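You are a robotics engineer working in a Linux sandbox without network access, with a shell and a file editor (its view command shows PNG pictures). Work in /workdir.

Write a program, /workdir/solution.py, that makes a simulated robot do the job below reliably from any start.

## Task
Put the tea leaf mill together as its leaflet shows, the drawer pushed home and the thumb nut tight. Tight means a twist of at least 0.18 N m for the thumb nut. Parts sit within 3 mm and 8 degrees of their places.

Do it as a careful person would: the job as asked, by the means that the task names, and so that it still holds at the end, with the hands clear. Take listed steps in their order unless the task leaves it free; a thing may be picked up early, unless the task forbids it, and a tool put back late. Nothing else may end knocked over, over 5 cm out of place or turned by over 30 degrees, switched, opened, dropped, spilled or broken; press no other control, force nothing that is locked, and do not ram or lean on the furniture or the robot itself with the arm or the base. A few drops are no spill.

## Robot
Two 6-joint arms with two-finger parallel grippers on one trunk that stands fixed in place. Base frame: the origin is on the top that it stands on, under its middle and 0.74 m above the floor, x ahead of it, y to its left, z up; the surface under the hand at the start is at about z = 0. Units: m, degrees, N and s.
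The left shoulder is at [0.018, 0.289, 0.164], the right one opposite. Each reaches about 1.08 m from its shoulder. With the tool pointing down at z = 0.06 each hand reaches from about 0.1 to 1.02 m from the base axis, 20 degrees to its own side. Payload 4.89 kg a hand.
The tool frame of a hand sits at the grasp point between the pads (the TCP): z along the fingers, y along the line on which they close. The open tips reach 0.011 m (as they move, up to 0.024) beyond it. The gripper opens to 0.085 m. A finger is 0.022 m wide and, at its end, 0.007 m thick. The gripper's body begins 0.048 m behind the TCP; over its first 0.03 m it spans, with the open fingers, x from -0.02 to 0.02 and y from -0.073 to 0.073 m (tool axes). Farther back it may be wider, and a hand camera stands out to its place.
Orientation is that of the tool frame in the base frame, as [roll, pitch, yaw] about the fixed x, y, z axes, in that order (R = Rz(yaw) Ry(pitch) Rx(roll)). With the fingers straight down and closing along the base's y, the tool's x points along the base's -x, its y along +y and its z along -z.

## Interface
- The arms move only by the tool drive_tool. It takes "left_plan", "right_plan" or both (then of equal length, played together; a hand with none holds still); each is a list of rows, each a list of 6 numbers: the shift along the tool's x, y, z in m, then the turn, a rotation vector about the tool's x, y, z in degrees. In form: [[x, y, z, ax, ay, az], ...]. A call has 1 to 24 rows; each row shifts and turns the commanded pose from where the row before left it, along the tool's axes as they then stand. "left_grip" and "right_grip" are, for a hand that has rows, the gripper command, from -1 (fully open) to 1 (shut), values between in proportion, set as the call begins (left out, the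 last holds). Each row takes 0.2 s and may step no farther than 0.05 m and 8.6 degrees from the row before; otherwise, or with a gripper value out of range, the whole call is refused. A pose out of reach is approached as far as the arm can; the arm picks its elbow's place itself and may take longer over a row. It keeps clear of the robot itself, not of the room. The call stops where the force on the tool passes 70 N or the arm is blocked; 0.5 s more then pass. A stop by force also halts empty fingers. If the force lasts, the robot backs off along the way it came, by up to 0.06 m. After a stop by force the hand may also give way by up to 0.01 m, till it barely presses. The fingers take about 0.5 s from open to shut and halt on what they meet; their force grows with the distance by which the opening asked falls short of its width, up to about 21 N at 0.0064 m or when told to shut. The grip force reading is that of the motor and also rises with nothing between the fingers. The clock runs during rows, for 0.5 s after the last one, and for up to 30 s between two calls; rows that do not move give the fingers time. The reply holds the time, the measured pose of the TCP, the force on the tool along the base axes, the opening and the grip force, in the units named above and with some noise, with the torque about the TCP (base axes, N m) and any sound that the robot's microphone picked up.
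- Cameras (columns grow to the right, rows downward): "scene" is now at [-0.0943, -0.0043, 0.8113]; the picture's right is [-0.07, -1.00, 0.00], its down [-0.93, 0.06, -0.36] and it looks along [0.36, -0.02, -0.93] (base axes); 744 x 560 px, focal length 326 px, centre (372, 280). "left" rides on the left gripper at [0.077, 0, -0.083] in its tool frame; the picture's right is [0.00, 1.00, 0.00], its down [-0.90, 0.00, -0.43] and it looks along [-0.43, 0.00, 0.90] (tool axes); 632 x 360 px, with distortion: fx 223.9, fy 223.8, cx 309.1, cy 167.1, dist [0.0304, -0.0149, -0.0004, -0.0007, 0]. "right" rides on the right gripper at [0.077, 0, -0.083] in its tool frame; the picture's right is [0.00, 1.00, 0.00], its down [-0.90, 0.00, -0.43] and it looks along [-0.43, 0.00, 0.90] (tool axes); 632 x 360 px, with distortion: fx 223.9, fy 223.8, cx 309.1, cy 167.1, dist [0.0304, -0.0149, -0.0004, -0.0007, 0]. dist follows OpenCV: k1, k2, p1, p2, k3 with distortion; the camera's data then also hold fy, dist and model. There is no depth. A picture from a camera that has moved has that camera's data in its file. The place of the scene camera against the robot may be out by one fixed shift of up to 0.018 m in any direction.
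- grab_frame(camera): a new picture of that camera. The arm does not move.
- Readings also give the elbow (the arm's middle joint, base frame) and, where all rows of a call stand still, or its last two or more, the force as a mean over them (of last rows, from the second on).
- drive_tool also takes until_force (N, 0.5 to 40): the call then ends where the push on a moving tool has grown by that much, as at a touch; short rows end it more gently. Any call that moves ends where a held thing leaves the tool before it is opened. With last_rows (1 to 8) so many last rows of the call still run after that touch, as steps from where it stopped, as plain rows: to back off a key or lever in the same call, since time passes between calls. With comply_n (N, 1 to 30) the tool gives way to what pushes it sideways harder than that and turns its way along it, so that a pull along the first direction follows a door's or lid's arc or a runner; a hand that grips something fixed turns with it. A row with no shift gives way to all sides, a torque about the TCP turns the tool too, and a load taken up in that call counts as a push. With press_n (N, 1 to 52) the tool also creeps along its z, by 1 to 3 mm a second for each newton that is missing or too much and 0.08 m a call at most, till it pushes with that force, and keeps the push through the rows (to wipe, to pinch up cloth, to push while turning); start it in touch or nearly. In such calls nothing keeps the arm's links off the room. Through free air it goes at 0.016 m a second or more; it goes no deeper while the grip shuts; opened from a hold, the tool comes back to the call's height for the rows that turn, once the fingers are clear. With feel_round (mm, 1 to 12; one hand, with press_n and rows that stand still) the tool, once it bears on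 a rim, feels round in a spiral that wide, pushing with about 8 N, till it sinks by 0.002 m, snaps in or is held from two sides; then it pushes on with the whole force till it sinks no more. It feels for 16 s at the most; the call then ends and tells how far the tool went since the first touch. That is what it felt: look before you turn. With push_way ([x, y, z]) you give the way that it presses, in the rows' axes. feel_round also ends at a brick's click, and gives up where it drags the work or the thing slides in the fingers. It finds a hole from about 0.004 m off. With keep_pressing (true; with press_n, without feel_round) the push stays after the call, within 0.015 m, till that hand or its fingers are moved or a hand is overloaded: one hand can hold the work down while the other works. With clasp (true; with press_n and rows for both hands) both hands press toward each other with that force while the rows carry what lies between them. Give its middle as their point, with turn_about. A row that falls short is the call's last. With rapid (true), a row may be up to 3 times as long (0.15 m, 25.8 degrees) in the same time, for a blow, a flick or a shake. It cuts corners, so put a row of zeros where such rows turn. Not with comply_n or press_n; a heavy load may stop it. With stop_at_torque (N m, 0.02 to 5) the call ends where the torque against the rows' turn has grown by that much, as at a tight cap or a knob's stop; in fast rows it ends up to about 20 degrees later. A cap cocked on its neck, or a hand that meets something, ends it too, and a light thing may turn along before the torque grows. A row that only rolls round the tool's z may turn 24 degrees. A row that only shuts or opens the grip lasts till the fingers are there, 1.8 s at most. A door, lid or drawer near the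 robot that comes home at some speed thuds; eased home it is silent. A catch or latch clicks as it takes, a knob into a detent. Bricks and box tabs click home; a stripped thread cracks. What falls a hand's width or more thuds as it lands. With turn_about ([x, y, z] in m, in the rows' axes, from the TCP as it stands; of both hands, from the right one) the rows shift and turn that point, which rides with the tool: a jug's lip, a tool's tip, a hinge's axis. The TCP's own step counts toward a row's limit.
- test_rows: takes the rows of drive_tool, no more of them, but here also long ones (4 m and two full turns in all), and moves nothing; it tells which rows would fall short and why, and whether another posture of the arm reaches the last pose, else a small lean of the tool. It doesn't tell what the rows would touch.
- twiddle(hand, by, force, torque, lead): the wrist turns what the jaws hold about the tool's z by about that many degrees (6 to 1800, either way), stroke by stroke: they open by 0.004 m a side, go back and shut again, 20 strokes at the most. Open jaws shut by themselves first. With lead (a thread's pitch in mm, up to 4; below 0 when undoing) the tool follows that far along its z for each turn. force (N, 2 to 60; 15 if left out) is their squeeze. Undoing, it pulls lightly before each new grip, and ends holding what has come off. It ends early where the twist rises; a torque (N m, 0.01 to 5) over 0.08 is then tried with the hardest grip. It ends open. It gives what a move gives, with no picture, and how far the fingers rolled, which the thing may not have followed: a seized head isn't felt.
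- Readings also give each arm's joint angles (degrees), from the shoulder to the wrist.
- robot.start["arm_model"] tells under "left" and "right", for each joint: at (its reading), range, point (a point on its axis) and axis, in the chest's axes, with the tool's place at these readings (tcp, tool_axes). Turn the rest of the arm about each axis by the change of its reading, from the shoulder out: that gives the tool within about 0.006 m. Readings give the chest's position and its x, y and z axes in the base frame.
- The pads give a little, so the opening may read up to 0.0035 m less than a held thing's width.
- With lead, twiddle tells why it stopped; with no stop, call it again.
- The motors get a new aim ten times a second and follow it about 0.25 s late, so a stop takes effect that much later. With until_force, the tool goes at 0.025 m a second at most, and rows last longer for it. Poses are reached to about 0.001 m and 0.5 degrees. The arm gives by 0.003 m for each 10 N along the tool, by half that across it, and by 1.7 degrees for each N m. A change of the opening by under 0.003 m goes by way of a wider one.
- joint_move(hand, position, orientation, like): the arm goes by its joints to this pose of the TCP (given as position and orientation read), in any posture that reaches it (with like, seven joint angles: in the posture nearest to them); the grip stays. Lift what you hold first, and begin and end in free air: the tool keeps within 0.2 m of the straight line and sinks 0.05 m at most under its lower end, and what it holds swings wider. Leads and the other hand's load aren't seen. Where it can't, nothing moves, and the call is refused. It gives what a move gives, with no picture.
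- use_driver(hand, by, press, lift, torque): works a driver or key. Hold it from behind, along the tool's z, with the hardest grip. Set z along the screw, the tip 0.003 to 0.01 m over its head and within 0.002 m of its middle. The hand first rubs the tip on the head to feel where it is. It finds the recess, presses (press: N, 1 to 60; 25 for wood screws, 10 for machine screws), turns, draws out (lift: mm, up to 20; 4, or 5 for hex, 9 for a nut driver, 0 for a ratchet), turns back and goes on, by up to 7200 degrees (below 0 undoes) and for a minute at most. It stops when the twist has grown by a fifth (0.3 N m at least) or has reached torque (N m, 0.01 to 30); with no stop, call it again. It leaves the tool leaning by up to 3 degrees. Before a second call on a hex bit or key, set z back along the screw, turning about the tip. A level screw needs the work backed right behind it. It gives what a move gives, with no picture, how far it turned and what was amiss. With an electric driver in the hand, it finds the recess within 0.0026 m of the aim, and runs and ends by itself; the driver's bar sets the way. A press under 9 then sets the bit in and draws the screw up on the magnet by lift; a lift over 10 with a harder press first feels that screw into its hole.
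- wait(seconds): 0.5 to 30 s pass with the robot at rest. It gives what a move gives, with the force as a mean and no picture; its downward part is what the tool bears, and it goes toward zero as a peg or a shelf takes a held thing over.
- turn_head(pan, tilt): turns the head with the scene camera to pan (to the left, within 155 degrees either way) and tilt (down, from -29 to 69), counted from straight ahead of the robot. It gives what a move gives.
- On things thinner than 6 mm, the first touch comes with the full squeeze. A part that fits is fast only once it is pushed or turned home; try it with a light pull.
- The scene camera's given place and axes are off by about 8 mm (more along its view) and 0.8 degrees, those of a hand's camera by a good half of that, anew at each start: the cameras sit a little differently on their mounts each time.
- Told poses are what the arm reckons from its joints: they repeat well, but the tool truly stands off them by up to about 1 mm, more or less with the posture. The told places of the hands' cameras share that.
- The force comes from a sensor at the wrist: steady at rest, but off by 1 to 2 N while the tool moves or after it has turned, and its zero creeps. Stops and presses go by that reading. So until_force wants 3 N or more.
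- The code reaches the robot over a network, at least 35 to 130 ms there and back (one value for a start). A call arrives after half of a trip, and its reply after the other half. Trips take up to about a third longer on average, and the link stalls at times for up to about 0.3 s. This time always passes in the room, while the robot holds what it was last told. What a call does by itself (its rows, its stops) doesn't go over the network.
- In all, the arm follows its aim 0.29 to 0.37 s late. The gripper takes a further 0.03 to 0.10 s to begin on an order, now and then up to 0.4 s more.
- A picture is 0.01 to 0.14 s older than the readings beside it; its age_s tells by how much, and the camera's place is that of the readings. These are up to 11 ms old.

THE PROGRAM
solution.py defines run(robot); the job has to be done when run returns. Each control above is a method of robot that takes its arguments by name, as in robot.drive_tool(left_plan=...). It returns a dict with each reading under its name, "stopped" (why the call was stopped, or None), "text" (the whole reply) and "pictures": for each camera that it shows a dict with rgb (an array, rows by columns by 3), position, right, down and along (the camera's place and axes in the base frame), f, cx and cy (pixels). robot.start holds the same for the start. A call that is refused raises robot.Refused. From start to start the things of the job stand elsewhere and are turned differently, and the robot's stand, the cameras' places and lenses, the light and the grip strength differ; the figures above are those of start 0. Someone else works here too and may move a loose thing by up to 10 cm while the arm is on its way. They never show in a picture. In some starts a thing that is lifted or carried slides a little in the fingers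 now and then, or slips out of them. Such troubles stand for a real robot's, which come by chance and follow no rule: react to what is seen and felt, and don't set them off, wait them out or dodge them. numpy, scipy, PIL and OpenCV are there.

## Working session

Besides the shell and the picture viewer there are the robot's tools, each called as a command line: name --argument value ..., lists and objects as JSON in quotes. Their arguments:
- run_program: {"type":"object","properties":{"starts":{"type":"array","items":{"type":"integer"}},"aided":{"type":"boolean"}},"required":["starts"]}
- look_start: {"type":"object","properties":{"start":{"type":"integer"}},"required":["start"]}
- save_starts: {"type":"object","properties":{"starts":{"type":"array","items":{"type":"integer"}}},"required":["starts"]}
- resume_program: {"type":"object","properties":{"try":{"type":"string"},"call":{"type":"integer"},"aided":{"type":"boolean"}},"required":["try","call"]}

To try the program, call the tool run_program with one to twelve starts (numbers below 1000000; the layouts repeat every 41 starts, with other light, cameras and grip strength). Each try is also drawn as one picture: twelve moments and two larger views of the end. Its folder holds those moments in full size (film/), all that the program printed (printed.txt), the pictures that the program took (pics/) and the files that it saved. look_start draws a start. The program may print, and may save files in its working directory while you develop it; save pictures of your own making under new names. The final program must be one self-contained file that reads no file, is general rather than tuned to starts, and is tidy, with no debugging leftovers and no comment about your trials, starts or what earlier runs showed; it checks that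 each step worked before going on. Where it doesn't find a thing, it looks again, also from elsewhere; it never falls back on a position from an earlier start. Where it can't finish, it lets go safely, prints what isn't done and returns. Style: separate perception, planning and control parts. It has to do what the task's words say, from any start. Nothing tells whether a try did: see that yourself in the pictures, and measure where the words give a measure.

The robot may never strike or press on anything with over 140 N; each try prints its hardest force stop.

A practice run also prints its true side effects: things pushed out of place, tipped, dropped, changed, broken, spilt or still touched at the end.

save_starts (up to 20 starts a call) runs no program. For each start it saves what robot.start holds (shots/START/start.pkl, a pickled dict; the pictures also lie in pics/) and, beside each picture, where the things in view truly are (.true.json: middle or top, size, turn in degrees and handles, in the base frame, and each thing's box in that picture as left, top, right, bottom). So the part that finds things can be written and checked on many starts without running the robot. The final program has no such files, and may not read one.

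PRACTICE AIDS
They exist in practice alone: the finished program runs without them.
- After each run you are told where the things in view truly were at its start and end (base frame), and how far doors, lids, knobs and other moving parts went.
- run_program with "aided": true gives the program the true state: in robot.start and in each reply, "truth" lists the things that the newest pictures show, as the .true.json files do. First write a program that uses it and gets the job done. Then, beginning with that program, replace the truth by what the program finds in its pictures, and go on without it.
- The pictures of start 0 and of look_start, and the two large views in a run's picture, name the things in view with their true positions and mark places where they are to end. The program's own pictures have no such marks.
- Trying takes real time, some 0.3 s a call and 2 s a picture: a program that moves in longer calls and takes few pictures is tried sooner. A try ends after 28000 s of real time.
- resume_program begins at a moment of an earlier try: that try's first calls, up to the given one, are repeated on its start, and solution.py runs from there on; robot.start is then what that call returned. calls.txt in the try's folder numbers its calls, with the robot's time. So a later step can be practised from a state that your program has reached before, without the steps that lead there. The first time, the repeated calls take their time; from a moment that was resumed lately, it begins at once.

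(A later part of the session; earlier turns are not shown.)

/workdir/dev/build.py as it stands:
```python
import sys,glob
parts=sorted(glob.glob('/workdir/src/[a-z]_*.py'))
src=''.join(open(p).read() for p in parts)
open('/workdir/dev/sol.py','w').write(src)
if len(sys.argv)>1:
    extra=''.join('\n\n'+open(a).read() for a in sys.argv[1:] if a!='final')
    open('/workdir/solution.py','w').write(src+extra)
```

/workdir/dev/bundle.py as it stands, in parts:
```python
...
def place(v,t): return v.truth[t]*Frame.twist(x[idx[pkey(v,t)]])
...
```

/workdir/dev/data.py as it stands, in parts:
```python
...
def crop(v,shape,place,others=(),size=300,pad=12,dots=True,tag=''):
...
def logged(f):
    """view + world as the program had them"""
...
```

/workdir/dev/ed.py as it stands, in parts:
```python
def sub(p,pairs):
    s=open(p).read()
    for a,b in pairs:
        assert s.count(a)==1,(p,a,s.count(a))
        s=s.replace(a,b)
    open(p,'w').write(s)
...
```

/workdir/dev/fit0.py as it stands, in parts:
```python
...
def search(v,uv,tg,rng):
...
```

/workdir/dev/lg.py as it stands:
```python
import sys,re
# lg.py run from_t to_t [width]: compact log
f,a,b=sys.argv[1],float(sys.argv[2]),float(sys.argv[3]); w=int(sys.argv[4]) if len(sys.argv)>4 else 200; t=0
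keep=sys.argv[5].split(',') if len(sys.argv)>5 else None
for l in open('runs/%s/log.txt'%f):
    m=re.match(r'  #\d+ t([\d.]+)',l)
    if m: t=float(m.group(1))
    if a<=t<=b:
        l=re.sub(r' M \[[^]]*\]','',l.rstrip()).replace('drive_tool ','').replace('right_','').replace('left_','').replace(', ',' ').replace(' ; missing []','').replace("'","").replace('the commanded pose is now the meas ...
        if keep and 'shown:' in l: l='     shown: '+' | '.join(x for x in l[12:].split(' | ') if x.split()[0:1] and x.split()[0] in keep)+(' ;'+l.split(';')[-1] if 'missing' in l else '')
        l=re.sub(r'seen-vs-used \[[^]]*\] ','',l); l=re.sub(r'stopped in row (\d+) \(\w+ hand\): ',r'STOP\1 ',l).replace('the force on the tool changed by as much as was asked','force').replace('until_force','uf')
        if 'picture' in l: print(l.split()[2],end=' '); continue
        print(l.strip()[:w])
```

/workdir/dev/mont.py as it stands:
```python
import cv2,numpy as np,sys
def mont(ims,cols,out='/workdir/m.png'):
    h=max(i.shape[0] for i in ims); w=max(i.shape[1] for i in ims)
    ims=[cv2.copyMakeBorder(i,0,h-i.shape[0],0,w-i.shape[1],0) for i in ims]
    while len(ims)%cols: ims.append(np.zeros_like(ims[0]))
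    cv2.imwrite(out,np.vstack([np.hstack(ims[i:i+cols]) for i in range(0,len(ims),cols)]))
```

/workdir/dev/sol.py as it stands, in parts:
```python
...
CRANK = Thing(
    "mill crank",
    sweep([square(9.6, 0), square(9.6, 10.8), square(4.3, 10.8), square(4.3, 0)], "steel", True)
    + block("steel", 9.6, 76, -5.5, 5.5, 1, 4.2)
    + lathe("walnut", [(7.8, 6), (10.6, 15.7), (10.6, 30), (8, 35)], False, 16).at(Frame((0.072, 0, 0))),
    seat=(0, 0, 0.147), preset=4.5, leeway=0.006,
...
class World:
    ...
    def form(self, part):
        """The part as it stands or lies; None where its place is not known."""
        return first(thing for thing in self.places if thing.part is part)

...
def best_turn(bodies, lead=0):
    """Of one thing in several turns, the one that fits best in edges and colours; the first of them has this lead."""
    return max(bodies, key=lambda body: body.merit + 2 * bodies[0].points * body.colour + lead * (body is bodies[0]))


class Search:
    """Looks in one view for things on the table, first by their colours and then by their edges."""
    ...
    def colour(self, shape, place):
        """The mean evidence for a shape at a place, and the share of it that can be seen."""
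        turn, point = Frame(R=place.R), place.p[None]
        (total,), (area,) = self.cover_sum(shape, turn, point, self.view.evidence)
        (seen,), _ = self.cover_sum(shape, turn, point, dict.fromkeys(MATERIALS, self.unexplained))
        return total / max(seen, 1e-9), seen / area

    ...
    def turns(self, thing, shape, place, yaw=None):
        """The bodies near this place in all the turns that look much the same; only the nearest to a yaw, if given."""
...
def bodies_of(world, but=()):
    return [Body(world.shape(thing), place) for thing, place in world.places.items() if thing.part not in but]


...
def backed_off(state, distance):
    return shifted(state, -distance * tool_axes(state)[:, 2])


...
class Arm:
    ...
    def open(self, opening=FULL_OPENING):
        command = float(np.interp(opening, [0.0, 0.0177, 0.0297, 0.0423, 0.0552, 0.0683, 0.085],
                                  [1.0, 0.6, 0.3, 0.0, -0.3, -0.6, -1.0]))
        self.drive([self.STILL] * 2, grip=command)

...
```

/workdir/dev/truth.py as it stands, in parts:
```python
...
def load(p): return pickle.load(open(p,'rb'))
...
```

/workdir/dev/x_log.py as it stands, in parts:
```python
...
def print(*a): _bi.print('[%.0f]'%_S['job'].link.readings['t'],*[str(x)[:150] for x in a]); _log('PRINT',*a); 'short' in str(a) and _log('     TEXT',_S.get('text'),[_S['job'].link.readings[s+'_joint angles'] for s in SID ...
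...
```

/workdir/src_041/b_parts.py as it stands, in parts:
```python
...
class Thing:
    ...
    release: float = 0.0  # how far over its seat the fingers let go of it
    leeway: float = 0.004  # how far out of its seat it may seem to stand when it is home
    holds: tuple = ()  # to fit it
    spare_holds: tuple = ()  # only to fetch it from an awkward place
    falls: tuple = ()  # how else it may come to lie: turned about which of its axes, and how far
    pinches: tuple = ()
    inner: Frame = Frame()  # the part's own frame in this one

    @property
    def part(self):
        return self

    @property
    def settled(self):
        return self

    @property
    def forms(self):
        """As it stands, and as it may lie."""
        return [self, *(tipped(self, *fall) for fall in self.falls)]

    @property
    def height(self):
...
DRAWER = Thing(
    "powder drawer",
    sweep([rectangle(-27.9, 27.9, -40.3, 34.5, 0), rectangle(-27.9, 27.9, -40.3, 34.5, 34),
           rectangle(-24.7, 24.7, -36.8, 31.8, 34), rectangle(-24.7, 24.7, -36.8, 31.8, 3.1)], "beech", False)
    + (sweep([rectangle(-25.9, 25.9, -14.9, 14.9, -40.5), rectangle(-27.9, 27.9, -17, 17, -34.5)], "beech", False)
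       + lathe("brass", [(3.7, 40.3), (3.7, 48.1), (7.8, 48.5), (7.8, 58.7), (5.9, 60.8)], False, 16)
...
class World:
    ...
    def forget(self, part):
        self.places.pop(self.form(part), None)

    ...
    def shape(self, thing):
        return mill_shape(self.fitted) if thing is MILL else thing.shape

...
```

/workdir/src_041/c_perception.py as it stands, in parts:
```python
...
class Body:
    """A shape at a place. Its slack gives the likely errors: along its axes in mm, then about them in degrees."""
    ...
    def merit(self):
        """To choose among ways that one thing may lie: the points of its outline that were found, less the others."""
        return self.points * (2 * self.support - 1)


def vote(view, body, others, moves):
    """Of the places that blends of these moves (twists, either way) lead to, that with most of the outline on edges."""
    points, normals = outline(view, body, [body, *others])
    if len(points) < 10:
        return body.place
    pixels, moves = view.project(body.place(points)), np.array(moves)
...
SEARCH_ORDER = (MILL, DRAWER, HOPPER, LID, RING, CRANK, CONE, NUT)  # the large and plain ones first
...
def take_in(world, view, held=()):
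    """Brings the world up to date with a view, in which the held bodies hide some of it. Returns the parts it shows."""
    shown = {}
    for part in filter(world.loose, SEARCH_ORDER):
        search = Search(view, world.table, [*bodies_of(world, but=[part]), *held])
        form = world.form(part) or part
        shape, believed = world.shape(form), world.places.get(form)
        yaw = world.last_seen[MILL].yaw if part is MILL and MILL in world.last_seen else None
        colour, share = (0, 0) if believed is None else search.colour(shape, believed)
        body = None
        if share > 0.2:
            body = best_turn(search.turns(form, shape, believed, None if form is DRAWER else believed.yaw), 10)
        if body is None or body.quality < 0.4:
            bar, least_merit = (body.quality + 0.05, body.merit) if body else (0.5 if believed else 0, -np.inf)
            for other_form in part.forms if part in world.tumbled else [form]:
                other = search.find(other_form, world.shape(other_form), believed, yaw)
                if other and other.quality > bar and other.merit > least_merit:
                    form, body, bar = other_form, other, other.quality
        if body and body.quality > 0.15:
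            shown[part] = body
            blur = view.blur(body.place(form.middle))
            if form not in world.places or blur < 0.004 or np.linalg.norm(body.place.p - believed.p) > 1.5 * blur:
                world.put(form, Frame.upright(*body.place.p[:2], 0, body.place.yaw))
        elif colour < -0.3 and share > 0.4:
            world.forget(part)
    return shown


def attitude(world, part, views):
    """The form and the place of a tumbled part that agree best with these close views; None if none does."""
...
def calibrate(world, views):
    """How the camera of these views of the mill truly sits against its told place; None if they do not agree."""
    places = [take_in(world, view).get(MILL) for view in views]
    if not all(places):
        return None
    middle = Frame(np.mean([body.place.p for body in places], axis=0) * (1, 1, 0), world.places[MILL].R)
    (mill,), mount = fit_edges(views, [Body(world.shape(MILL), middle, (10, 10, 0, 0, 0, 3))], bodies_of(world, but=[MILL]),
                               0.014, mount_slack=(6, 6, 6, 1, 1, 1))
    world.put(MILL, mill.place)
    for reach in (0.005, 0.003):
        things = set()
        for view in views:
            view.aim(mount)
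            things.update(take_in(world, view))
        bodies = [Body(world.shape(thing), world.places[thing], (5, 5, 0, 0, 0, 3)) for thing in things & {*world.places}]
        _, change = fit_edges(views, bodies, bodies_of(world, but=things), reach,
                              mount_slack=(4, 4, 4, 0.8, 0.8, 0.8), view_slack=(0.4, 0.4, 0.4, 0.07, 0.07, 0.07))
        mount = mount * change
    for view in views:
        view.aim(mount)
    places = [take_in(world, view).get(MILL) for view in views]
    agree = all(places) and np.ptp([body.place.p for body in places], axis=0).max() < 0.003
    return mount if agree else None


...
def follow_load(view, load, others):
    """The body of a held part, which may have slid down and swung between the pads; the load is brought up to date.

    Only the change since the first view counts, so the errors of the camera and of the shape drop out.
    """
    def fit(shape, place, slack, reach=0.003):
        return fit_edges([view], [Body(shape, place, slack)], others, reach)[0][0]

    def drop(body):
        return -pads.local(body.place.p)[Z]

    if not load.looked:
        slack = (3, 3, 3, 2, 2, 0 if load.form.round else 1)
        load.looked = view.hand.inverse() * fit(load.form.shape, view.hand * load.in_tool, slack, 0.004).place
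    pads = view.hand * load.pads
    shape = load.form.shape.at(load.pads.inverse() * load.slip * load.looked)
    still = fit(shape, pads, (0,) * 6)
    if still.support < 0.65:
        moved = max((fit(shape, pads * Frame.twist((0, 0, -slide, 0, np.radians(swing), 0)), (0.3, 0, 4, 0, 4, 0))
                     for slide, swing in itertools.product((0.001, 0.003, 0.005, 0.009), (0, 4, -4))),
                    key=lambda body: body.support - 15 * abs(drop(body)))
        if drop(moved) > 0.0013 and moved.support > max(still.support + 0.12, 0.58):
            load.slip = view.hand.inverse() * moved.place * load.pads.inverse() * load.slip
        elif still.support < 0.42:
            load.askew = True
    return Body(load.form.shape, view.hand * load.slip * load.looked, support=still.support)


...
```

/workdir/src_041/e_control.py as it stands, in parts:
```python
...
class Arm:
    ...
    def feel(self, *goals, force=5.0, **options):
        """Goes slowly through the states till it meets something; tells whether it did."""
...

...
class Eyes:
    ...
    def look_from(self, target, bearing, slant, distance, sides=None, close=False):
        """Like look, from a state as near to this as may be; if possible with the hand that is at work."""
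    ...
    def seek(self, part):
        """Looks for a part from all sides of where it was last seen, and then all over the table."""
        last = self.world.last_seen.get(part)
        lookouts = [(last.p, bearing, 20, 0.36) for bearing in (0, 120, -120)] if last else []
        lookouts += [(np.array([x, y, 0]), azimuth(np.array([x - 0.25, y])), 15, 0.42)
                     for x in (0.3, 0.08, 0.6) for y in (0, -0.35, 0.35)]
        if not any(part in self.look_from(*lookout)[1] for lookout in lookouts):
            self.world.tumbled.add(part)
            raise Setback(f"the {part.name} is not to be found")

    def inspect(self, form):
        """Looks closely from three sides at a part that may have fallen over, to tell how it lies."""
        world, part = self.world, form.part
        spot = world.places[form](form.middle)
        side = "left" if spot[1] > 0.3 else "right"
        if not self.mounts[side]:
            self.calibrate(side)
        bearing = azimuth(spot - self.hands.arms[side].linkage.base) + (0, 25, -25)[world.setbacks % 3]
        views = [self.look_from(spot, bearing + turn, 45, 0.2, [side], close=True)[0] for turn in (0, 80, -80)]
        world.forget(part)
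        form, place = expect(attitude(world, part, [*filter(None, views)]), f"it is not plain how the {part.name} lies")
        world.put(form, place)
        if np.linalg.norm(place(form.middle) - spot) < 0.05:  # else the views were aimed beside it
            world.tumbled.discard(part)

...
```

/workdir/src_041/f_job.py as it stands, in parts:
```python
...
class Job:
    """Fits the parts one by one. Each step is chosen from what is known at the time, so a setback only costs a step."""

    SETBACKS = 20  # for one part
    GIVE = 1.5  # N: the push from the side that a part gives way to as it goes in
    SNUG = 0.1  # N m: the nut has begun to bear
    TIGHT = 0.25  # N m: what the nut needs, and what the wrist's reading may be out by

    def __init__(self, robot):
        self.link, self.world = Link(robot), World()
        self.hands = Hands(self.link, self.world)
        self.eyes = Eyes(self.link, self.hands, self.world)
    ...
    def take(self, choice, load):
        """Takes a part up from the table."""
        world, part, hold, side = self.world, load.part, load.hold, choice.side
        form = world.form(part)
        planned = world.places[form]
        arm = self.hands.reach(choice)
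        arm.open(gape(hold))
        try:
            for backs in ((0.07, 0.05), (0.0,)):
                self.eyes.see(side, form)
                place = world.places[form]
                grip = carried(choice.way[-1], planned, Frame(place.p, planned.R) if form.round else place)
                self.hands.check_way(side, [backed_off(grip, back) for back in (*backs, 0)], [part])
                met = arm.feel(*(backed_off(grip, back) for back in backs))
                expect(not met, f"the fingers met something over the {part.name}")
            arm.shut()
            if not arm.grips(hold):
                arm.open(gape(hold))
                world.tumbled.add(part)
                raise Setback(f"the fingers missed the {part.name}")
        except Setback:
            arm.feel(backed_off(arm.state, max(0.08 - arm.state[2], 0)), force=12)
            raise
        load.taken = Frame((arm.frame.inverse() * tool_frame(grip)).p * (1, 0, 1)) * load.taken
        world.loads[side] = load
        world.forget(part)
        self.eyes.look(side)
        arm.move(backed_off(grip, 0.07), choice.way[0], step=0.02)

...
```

```bash
cd /workdir && python3 dev/lg.py 041_start69 112 175 200 'base' | head -40; echo; python3 dev/lg.py 041_start67 235 300 200 'base,drawer' | head -50; echo; python3 dev/lg.py 041_start59 90 125 200 'base,drawer' | head -50; grep -h -A0 "load:" runs/03[7-9]_*/log.txt runs/04[01]_*/log.txt | wc -l; cat > dev/t_x.py <<'E'
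import glob,re,collections,numpy as np
S=collections.defaultdict(list)
for f in sorted(glob.glob('runs/03[2-9]_*/log.txt')+glob.glob('runs/04*/log.txt')):
    for l in open(f):
        if l.startswith('>> '): step=l.split()[1]; part=l.split()[-1]
        m=re.search(r'load: +s([\d.]+) slip \[0.0, 0.0, 0.0\] true-used (\[.*?\]) tilt (\d+)/',l)
        if m and step in('put_on','slide_in') and np.linalg.norm(eval(m.group(2)))<2.5 and int(m.group(3))<2: S[part].append(float(m.group(1)))
for k,v in S.items(): print(k,len(v),sorted(v)[:6],np.median(v))
E
python3 dev/t_x.py
```

```text
#65 t112.2 r 12 rows {uf: 5.0} [255.2 69.7 30.0 181.2 -32.4] F [-0.8 -0.1 0.4] o 0.0805
#66 t113.7 r 3 rows {grip: 1.0} [255.1 69.7 30.3 181.2 -32.4] F [-0.8 0.2 1.0] o 0.0564
v016 load: FIRST s0.83 slip [0.0 0.0 0.0] true-used [1.1 -0.1 -0.1] tilt 0/0
shown:
#69 t117.5 r 12 rows  [220.0 69.8 224.6 181.3 -31.9] F [0.1 0.3 0.3] o 0.0564
>> slide_in right [261.0 -95.0 44.0 93.0 -32.0] score 0.012 drawer
#71 t119.9 r 8 rows  [240.8 4.4 247.9 129.5 -25.6] F [-0.2 0.3 0.6] o 0.0564
#73 t121.8 r 6 rows  [259.4 -53.4 225.3 92.4 -32.0] F [0.9 1.6 0.4] o 0.0564
v017 load:  s0.77 slip [0.0 0.0 0.0] true-used [-0.2 -0.9 -1.0] tilt 2/0
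shown: base c0.65 s0.95 v0.3 e[-0.4 0.9] y0.1
#75 t128.1 r 24 rows {uf: 5.0} [258.9 -51.1 111.2 93.0 -32.0] F [-1.0 -0.5 0.6] o 0.0564
#76 t131.7 r 14 rows {uf: 5.0} [258.7 -52.8 45.9 93.5 -32.2] F [0.4 -0.7 -1.0] o 0.0564
v018 load:  s0.73 slip [0.0 0.0 0.0] true-used [0.0 -0.5 -1.7] tilt 2/0
shown: base c0.66 s0.79 v0.5 e[0.1 0.5] y0.3
#78 t134.1 r 6 rows {uf: 10 comply_n: 1.5} [259.5 -73.1 46.9 93.0 -31.6] F [-0.6 6.3 1.9] o 0.0564
v019 load:  s0.73 slip [0.0 0.0 0.0] true-used [0.5 -0.4 -1.5] tilt 3/0
shown: base c0.80 s0.87 v0.5 e[0.2 0.4] y-0.1
#80 t136.5 r 5 rows {uf: 10} [258.9 -59.0 46.2 93.0 -32.0] F [0.1 -0.9 -0.8] o 0.0564
PRINT Setback: the drawer does not go in
#81 t142.0 r 24 rows {uf: 12} [259.0 -59.1 164.8 93.0 -32.0] F [0.2 0.0 -0.2] o 0.0564
#82 t145.3 r 13 rows {uf: 12} [259.0 -59.5 224.7 93.0 -32.0] F [-0.6 0.0 -0.6] o 0.0564
>> slide_in right [261.0 -103.0 44.0 93.0 -32.0] score 0.015 drawer
#84 t146.3 r 1 rows  [259.7 -60.8 225.3 93.0 -32.0] F [-0.3 0.2 -0.4] o 0.0564
v020 load:  s0.74 slip [0.0 0.0 0.0] true-used [0.3 -0.6 -1.0] tilt 3/0
shown: base c0.61 s0.90 v0.3 e[0.6 0.7] y-0.0
#86 t152.5 r 24 rows {uf: 5.0} [259.9 -60.9 111.4 93.0 -31.6] F [-0.1 0.4 -0.2] o 0.0564
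#87 t156.0 r 14 rows {uf: 5.0} [259.5 -60.9 47.5 92.5 -32.0] F [0.4 0.5 -1.1] o 0.0564
v021 load:  s0.76 slip [0.0 0.0 0.0] true-used [-0.3 -0.4 -1.2] tilt 2/0
shown: base c0.62 s0.85 v0.5 e[0.5 0.2] y0.0
#89 t158.8 r 7 rows {uf: 10 comply_n: 1.5} [260.5 -84.6 47.4 93.1 -32.2] F [0.2 0.2 0.9] o 0.0564
v022 load:  s0.74 slip [0.0 0.0 0.0] true-used [0.4 -0.7 -1.2] tilt 2/0
shown: base c0.76 s0.79 v0.5 e[0.6 0.7] y-0.0
#91 t161.8 r 8 rows {uf: 10 comply_n: 1.5} [262.4 -115.4 47.3 93.0 -32.2] F [1.0 2.4 -0.3] o 0.0564
v023 load:  s0.89 slip [0.0 0.0 0.0] true-used [0.6 -0.9 -1.1] tilt 2/0
shown: base c0.73 s0.77 v0.5 e[0.2 1.2] y0.1
#93 t163.8 r 2 rows {grip: -0.69} [262.4 -115.5 47.3 93.0 -32.2] F [1.2 -0.2 0.1] o 0.0724
>> push_home
#94 t167.4 r 15 rows {uf: 5.0} [258.7 -50.1 43.5 93.0 -32.2] F [-0.8 0.0 0.0] o 0.0724
#95 t169.1 r 3 rows {grip: 1.0} [258.6 -50.2 43.4 93.5 -32.2] F [-1.4 -0.2 0.3] o 0.0
#96 t172.4 r 12 rows {uf: 3} [261.5 -103.0 43.4 93.0 -32.0] F [0.9 1.0 -0.5] o 0.0 STOP12 force; the commanded pose now lies on the rows line as far along as the tool got {STOP12 "force; the commanded

#115 t235.1 r 24 rows {uf: 5.0} [376.7 197.1 108.4 82.3 -32.2] F [-0.1 0.6 0.4] o 0.0801
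#116 t237.7 r 9 rows {uf: 5.0} [376.3 185.3 73.4 82.3 -31.8] F [-0.1 0.3 -0.3] o 0.0801
v027 shown: base c0.46 s0.80 v0.6 e[-1.1 0.1] y-0.3 | drawer c0.62 s0.88 v1.0 e[-0.0 0.6] y0.5
#118 t242.0 r 12 rows {uf: 5.0} [372.8 158.3 30.2 82.8 -32.2] F [0.0 0.0 0.2] o 0.0801
#119 t243.6 r 3 rows {grip: 1.0} [372.8 158.6 30.7 82.8 -32.2] F [-0.1 -0.4 2.8] o 0.0564
v028 load: FIRST s0.79 slip [0.0 0.0 0.0] true-used [-0.4 -0.2 -0.1] tilt 0/0
shown: base c0.41 s0.71 v0.5 e[-1.2 0.2] y-0.1
#122 t247.9 r 12 rows  [376.8 195.9 224.5 82.3 -32.0] F [-0.6 -0.2 -0.8] o 0.0564
>> slide_in right [303.0 98.0 44.0 15.0 -32.0] score 0.014 drawer
#124 t250.8 r 10 rows  [345.0 108.2 224.6 14.9 -32.0] F [0.6 0.0 1.9] o 0.0564
v029 load:  s0.75 slip [0.0 0.0 0.0] true-used [-0.1 -0.2 0.1] tilt 0/0
shown: base c0.59 s0.86 v0.5 e[0.0 0.6] y-0.1
#126 t256.9 r 24 rows {uf: 5.0} [344.3 109.1 111.3 15.0 -32.0] F [0.1 -0.2 -0.3] o 0.0564
#127 t260.1 r 14 rows {uf: 5.0} [345.2 109.2 60.4 14.9 -32.1] F [0.7 0.8 3.1] o 0.0 STOP13 force; the commanded pose now lies on the rows line as far along as the tool got {STOP13 "force; the commande
PRINT Setback: the powder drawer met something on its way to the mill
#128 t261.7 r 2 rows {grip: -0.69} [344.7 109.0 59.2 14.9 -32.1] F [-0.4 -0.3 -0.2] o 0.072
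#129 t267.2 r 24 rows {uf: 12} [344.3 108.7 175.5 14.9 -32.0] F [0.0 0.4 -0.4] o 0.072
#130 t270.2 r 11 rows {uf: 12} [344.4 108.7 224.6 14.9 -32.0] F [-0.4 -0.2 0.3] o 0.072
>> seek leaf mill base
#132 t272.4 r 6 rows  [170.5 74.9 257.6 -0.3 0.8] F [1.3 0.7 1.2] o 0.072
v030 shown: base c0.72 s0.87 v1.0 e[-0.6 0.6] y0.0
>> inspect powder drawer
#135 t280.3 r 10 rows  [286.9 38.4 225.2 63.7 26.0] F [1.1 1.1 0.4] o 0.072
v031 shown: base c0.63 s0.88 v0.8 e[-0.8 0.6] y0.2
#137 t284.6 r 15 rows {uf: 5.0} [286.5 38.2 159.9 63.7 26.0] F [-0.2 0.1 -0.1] o 0.072
v032 shown: base c0.65 s0.83 v0.9 e[-1.0 0.6] y0.0
#140 t286.9 r 4 rows  [286.6 38.3 224.2 63.6 25.9] F [0.2 -0.3 -0.5] o 0.072
#142 t290.3 r 12 rows  [350.0 86.7 225.3 143.9 26.2] F [-0.3 -0.5 -2.3] o 0.072
v033 shown: base c0.62 s0.86 v1.0 e[-1.3 0.3] y0.1
#144 t296.4 r 23 rows {uf: 5.0} [350.6 86.4 117.6 143.9 26.2] F [-0.1 0.1 0.6] o 0.072
v034 shown: base c0.63 s0.84 v0.6 e[-1.7 0.1] y-0.1

#46 t92.7 r 15 rows  [239.8 114.2 235.8 110.2 0.0] F [-1.2 -0.2 -0.8] o 0.0564
#48 t98.4 r 24 rows  [645.7 -256.9 431.8 8.7 -0.1] F [-5.6 -0.9 -2.8] o 0.0564
#50 t100.0 r 3 rows  [679.3 -286.5 450.4 -0.1 0.2] F [-6.1 -0.6 -3.0] o 0.0564
#52 t102.9 l 10 rows  [680.1 285.6 448.8 -0.1 -0.1] F [0.3 -0.5 0.7] o 0.0853
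#54 t108.6 r 24 rows  [345.6 104.0 224.2 169.3 -0.2] F [0.4 -0.3 -0.1] o 0.0564
v013 load:  s0.28 slip [-0.3 -6.9 -0.9] true-used [0.8 -0.7 0.1] tilt 1/1
shown: base c0.74 s0.79 v0.7 e[0.5 -0.5] y0.3
PRINT Setback: something is in the way
>> park right drawer
#57 t112.5 r 5 rows  [363.8 174.5 235.2 200.3 2.1] F [-0.3 0.0 -0.9] o 0.0564
#59 t114.6 r 6 rows  [377.3 285.7 225.0 214.6 -1.1] F [-0.1 -0.5 -0.2] o 0.0564
v014 load:  s0.79 slip [-0.3 -6.9 -0.9] true-used [0.3 0.5 0.5] tilt 0/0
shown:
#61 t121.5 r 24 rows {uf: 4} [377.6 285.3 107.5 214.5 -1.2] F [-0.1 0.5 -0.3] o 0.0564
3241
cone 107 [0.79, 0.81, 0.84, 0.85, 0.85, 0.85] 0.91
lid 118 [0.69, 0.7, 0.73, 0.74, 0.74, 0.75] 0.86
nut 132 [0.88, 0.91, 0.91, 0.92, 0.92, 0.92] 0.98
crank 96 [0.5, 0.52, 0.57, 0.61, 0.63, 0.63] 0.83
hopper 122 [0.69, 0.7, 0.72, 0.74, 0.74, 0.75] 0.9
drawer 176 [0.61, 0.61, 0.62, 0.64, 0.64, 0.65] 0.83
ring 82 [0.37, 0.39, 0.44, 0.5, 0.53, 0.54] 0.71
```

```bash
cd /workdir && cat > dev/t_x.py <<'E'
from data import *
import re
ims=[]
L=open('runs/041_start67/log.txt').read().split('\n'); last=None; ns=[]
for l in L:
    m=re.search(r'picture v(\d+)',l)
    if m: last=int(m.group(1))
    if 'is not where' in l: ns.append(last)
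for n in [85,94]+ns:
    v,W=logged('runs/041_start67/v%03d.pkl'%n)
    part=CRANK; s=Search(v,W.table,bodies_of(W,but=[part])); f=W.form(part); b=W.places[f]
    body=best_turn(s.turns(f,f.shape,b,b.yaw),10)
    print(n,getattr(f,'angle',0),np.round(s.colour(f.shape,b),2),'believed c%.2f s%.2f v%.2f pts %d q%.2f merit %.0f'%(body.colour,body.support,body.share,body.points,body.quality,body.merit))
    ims.append(crop(v,f.shape,body.place,tag=str(n),dots=False))
cv2.imwrite('m.png',np.vstack([np.hstack(ims[i:i+4]) for i in range(0,8,4)]))
E
rm -f m.png; OMP_NUM_THREADS=1 python3 dev/t_x.py
```

```text
85 -90 [0.24 1.  ] believed c0.24 s0.88 v1.00 pts 200 q0.19 merit 150
94 -90 [0.11 1.  ] believed c0.25 s0.87 v1.00 pts 186 q0.19 merit 138
95 -90 [0.06 0.99] believed c0.09 s0.86 v0.99 pts 228 q0.06 merit 164
100 0 [0.09 1.  ] believed c-0.09 s0.53 v1.00 pts 126 q-0.03 merit 8
121 -90 [0.03 0.99] believed c0.11 s0.89 v0.99 pts 228 q0.09 merit 178
126 0 [0.27 1.  ] believed c0.09 s0.55 v1.00 pts 120 q0.03 merit 12
134 0 [-0.01  1.  ] believed c0.11 s0.52 v1.00 pts 122 q0.03 merit 4
142 0 [0.2 1. ] believed c0.14 s0.53 v1.00 pts 109 q0.04 merit 7
```

View /workdir/m.png

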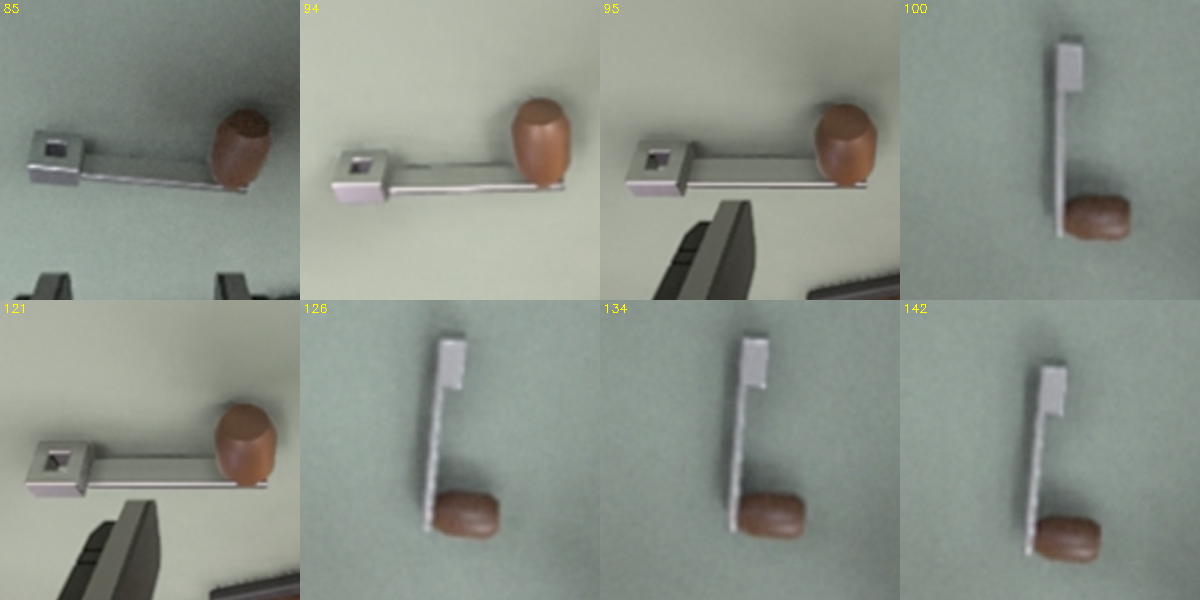

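```bash
cd /workdir && cat > dev/e1.py <<'E'
from ed import *
sub('src/c_perception.py',[
('''        return self.points * (2 * self.support - 1)

''','''        return self.points * (2 * self.support - 1)

    @property
    def plain(self):
        """Whether its edges leave no doubt, though its colours may: bright metal mirrors the table."""
        return self.support > 0.72 and self.merit > 50 and self.colour > -0.2

'''),
("        if body is None or body.quality < 0.4:\n","        if body is None or body.quality < 0.4 and not body.plain:\n"),
("        if body and body.quality > 0.15:\n","        if body and (body.quality > 0.15 or body.plain):\n"),
('''            world.forget(part)
    return shown
''','''            world.forget(part)
            if form is not part:
                world.tumbled.add(part)
    return shown
'''),
("axis=0).max() < 0.003\n    return mount","axis=0).max() < 0.005\n    return mount"),
("        elif still.support < 0.42:\n","        elif still.support < 0.42 and load.part is DRAWER:  # held by one end, it may swing far\n"),
])
sub('src/e_control.py',[
('''        if not any(part in self.look_from(*lookout)[1] for lookout in lookouts):
''','''        turn = self.world.sidestep
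        if not any(part in self.look_from(spot, bearing + turn, *rest)[1] for spot, bearing, *rest in lookouts):
'''),
("+ (0, 25, -25)[world.setbacks % 3]","+ world.sidestep"),
])
sub('src/b_parts.py',[
('''    @property
    def floor(self):''','''    @property
    def sidestep(self):
        """How far round from its usual bearings a camera looks for a part: by turns, likewise."""
        return (0, 25, -25)[self.setbacks % 3]

    @property
    def floor(self):'''),
])
sub('src/f_job.py',[
("SETBACKS = 20","SETBACKS = 12"),
('''        except Setback:
            arm.feel(backed_off(arm.state, max(0.08''','''        except Setback:
            if form is not part or world.setbacks > 1:  # it may not lie as it seemed to
                world.tumbled.add(part)
            arm.feel(backed_off(arm.state, max(0.08'''),
])
E
python3 dev/e1.py; python3 dev/build.py; cat > dev/t_plain.py <<'E'
"""where the 'plain' and 'merit' rules change take_in's outcome: compare with the truth"""
from data import *
import sys,sol
def nm(t): return t.name.split()[-1]+('' if t is t.part else '(%s%d)'%('XYZ'[t.axis],t.angle))
for run in sys.argv[1:]:
  for f in sorted(glob.glob(run+'/v*.pkl')):
    d=load(f)
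    if d['step']=='survey' or d['table'] is None or not d['truth']: continue
    v,W=logged(f); held=[Body(v.load.form.shape,v.hand*v.load.in_tool)] if v.load else []
    for part in filter(W.loose,SEARCH_ORDER):
        form=W.form(part)
        if not form or part not in v.inview: continue
        s=Search(v,W.table,[*bodies_of(W,but=[part]),*held]); shape,b=W.shape(form),W.places[form]
        c,sh=s.colour(shape,b)
        th=v.raw[part]; off=np.linalg.norm((b(form.middle)-th['centre'])[:2])
        if sh<=0.2 or c>0.6 and off<0.004 and sh>0.5: continue
        body=best_turn(s.turns(form,shape,b,None if form is DRAWER else b.yaw),10)
        if body.quality<0.4 and body.plain:
            e=(body.place(form.middle)-th['centre'])*1000
            print(f[5:-4],nm(form),'c%.2f s%.2f v%.2f m%.0f q%.2f'%(body.colour,body.support,body.share,body.merit,body.quality),'err',e.round(1),'tilt',th['tilt'],'BAD' if np.hypot(*e[:2])>4.5 and v.calibrated else '',flush=True)
E
export OMP_NUM_THREADS=1; (timeout 560 python3 dev/t_plain.py runs/041_start{67,47,59,74,69,61} > /tmp/p1.txt & timeout 560 python3 dev/t_plain.py runs/040_start{60,47,77,62,63,58} runs/041_start{64,79,49}  > /tmp/p2.txt; wait); wc -l /tmp/p?.txt; grep -h BAD /tmp/p?.txt; cat /tmp/p?.txt | awk '{print $2}' | sort | uniq -c;  cat /tmp/p?.txt | awk '{split($7,a,"q"); if (a[2]<0.15) print}' | head -40
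```

```text
  210 /tmp/p1.txt
  210 /tmp/p2.txt
  420 total
041_start67/v035 drawer(X-180) c0.66 s0.76 v0.99 m102 q0.38 err [-18.6  -6.    0. ] tilt 0 BAD
041_start67/v085 base c0.58 s0.82 v0.37 m93 q0.29 err [-1.8  6.  -0. ] tilt 0 BAD
041_start47/v053 base c0.63 s0.79 v1.00 m367 q0.39 err [ 1.6  4.5 -0.1] tilt 0 BAD
041_start47/v106 base c0.72 s0.93 v0.23 m170 q0.29 err [ 1.1  4.5 -0. ] tilt 0 BAD
041_start47/v120 base c0.50 s0.76 v0.68 m230 q0.29 err [-3.2 -6.4 -0. ] tilt 0 BAD
041_start47/v121 base c0.74 s0.89 v0.19 m136 q0.22 err [ 1.4  4.7 -0. ] tilt 0 BAD
041_start59/v073 base c0.57 s0.75 v0.41 m263 q0.26 err [-2.6  4.4 -0.1] tilt 0 BAD
041_start59/v079 base c0.72 s0.81 v0.26 m79 q0.24 err [-2.2  4.4 -0. ] tilt 0 BAD
041_start74/v090 base c0.57 s0.80 v0.24 m81 q0.18 err [-2.9  4.1 -0. ] tilt 0 BAD
040_start47/v077 base c0.79 s0.80 v0.20 m213 q0.20 err [ 4.8  2.9 -0. ] tilt 0 BAD
040_start47/v081 base c0.69 s0.76 v0.27 m178 q0.22 err [ 0.7  4.7 -0. ] tilt 0 BAD
040_start47/v086 base c0.67 s0.84 v0.30 m199 q0.29 err [ 0.9  7.7 -0. ] tilt 0 BAD
041_start49/v053 base c0.67 s0.82 v0.36 m228 q0.32 err [ 0.1 -5.4 -0.1] tilt 0 BAD
    320 base
      4 cone
     26 crank
      8 crank(X-90)
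     10 crank(X90)
      2 drawer
      1 drawer(X-180)
      3 hopper
      5 lid
      3 nut
     38 ring
041_start67/v063 base c0.53 s0.75 v0.21 m161 q0.13 err [-0.5 -0.4  0. ] tilt 0 
041_start67/v095 crank(X-90) c0.09 s0.86 v0.99 m164 q0.06 err [ 0.7  0.6 -0.4] tilt 90 
041_start67/v121 crank(X-90) c0.11 s0.89 v0.99 m178 q0.09 err [ 0.8  0.8 -0.4] tilt 90 
041_start47/v029 base c0.38 s0.84 v0.22 m230 q0.12 err [ 1.3 -0.6  0.1] tilt 0 
041_start59/v010 ring c0.06 s0.89 v1.00 m145 q0.05 err [ 0.9 -0.9  0. ] tilt 0 
041_start59/v034 ring c0.11 s0.86 v0.41 m68 q0.07 err [ 0.5 -1.   0. ] tilt 0 
041_start59/v035 ring c-0.02 s0.83 v0.27 m68 q-0.01 err [ 0.1 -1.3 -0. ] tilt 0 
041_start74/v071 base c0.46 s0.88 v0.19 m169 q0.13 err [-0.9  1.4 -0. ] tilt 0 
041_start69/v070 base c0.54 s0.77 v0.22 m250 q0.14 err [-0.3  0.7  0.1] tilt 0 
041_start61/v026 cone c0.11 s0.92 v1.00 m89 q0.09 err [0. 0. 0.] tilt 0 
040_start60/v015 ring c-0.11 s0.84 v0.79 m126 q-0.07 err [ 0.5 -1.3  0. ] tilt 0 
040_start60/v035 crank c0.16 s0.89 v0.82 m184 q0.13 err [-0.6  1.6 -0.5] tilt 0 
040_start60/v040 crank c0.08 s0.87 v0.50 m87 q0.06 err [-0.1  1.3 -0.5] tilt 0 
040_start47/v044 base c0.15 s0.74 v0.60 m481 q0.08 err [ 0.7 -0.4  0.2] tilt 0 
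040_start47/v056 base c0.38 s0.82 v0.22 m192 q0.11 err [1.  0.4 0. ] tilt 0 
040_start77/v018 base c0.45 s0.72 v0.24 m156 q0.11 err [-0.1 -2.6 -0. ] tilt 0 
040_start77/v026 base c0.29 s0.85 v0.28 m234 q0.12 err [-0.4 -0.5 -0. ] tilt 0 
040_start63/v021 ring c0.18 s0.79 v1.00 m82 q0.11 err [ 3.5 -6.4 -0. ] tilt 0 
040_start58/v048 base c0.11 s0.76 v0.23 m273 q0.03 err [-0.2 -1.5  0.1] tilt 0 
041_start64/v052 base c0.60 s0.72 v0.21 m165 q0.13 err [0.  1.  0.3] tilt 0 
041_start79/v062 base c0.34 s0.76 v0.23 m142 q0.09 err [ 2.6  3.3 -0. ] tilt 0 
041_start49/v010 crank c-0.00 s0.90 v0.31 m63 q-0.00 err [ 2.1 -1.4 -0.5] tilt 0 
```

```bash
cd /workdir && export OMP_NUM_THREADS=1; (timeout 300 python3 dev/mock.py 6f 0 3 5 8 12 > /tmp/m1.txt &  timeout 300 python3 dev/mock.py 6f 15 20 23 26 33 > /tmp/m2.txt; wait); cat /tmp/m1.txt /tmp/m2.txt | cut -c1-200;  python3 dev/build.py dev/x_log.py; rm -rf src_042; cp -r src src_042
```

```text
0 t445 c167 cpu12/2 drawer:r low rest-30 | shove hopper | !the copper hopper has moved | FALL nut(X90) | !left the tool | seek nut | nut(X15):r relay t-32
3 t534 c188 cpu15/5 turn r 25 | drawer:r relay t0 low | drawer:l | FALL ring(X90) | !left the tool | seek ring | ring(X15):l relay t-32
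5 t505 c182 cpu13/4 drawer:r low | FALL lid(X180) | !left the tool | seek lid | lid(X80):r relay t35 | lid:r relay t35 | shove nut | !the thumb nut has moved
8 t434 c161 cpu8/1 shove drawer | !the powder drawer has moved | FALL drawer(Y-90) | !left the tool | seek drawer | drawer:r relay t35
12 t474 c176 cpu8/2 turn r 25 | shove hopper | !the copper hopper has moved | FALL lid(X90) | !left the tool | seek lid | lid(X15):r relay t-40 | nut:r relay t-50
15 t526 c189 cpu31/14 turn r -25 | shove base | drawer:r relay t-32 | FALL drawer(Y-90) | !left the tool | seek drawer | drawer(Y-90):r relay t0 | drawer(Y-15):r relay t-40 | cone:r rest-30
20 t513 c183 cpu29/21 shove base | drawer:l | turn r 25 | FALL crank(X-90) | !left the tool | seek crank | crank:r relay t35
23 t542 c191 cpu16/2 drawer:l | FALL cone(X180) | !left the tool | seek cone | cone(X80):r relay t35 | cone:r relay t27 | shove crank | crank:r relay t0 | !the mill crank has moved
26 t576 c199 cpu8/1 drawer:r relay t0 | shove base | !the leaf mill base has moved | FALL lid(X180) | !left the tool | seek lid | lid(X80):r relay t35 | lid:r relay t35
33 t549 c200 cpu10/1 turn r -25 | shove base | FALL lid(X180) | !left the tool | seek lid | lid(X80):r relay t35 | lid(X15):r relay t27 | crank:l | nut:l low rest30
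```

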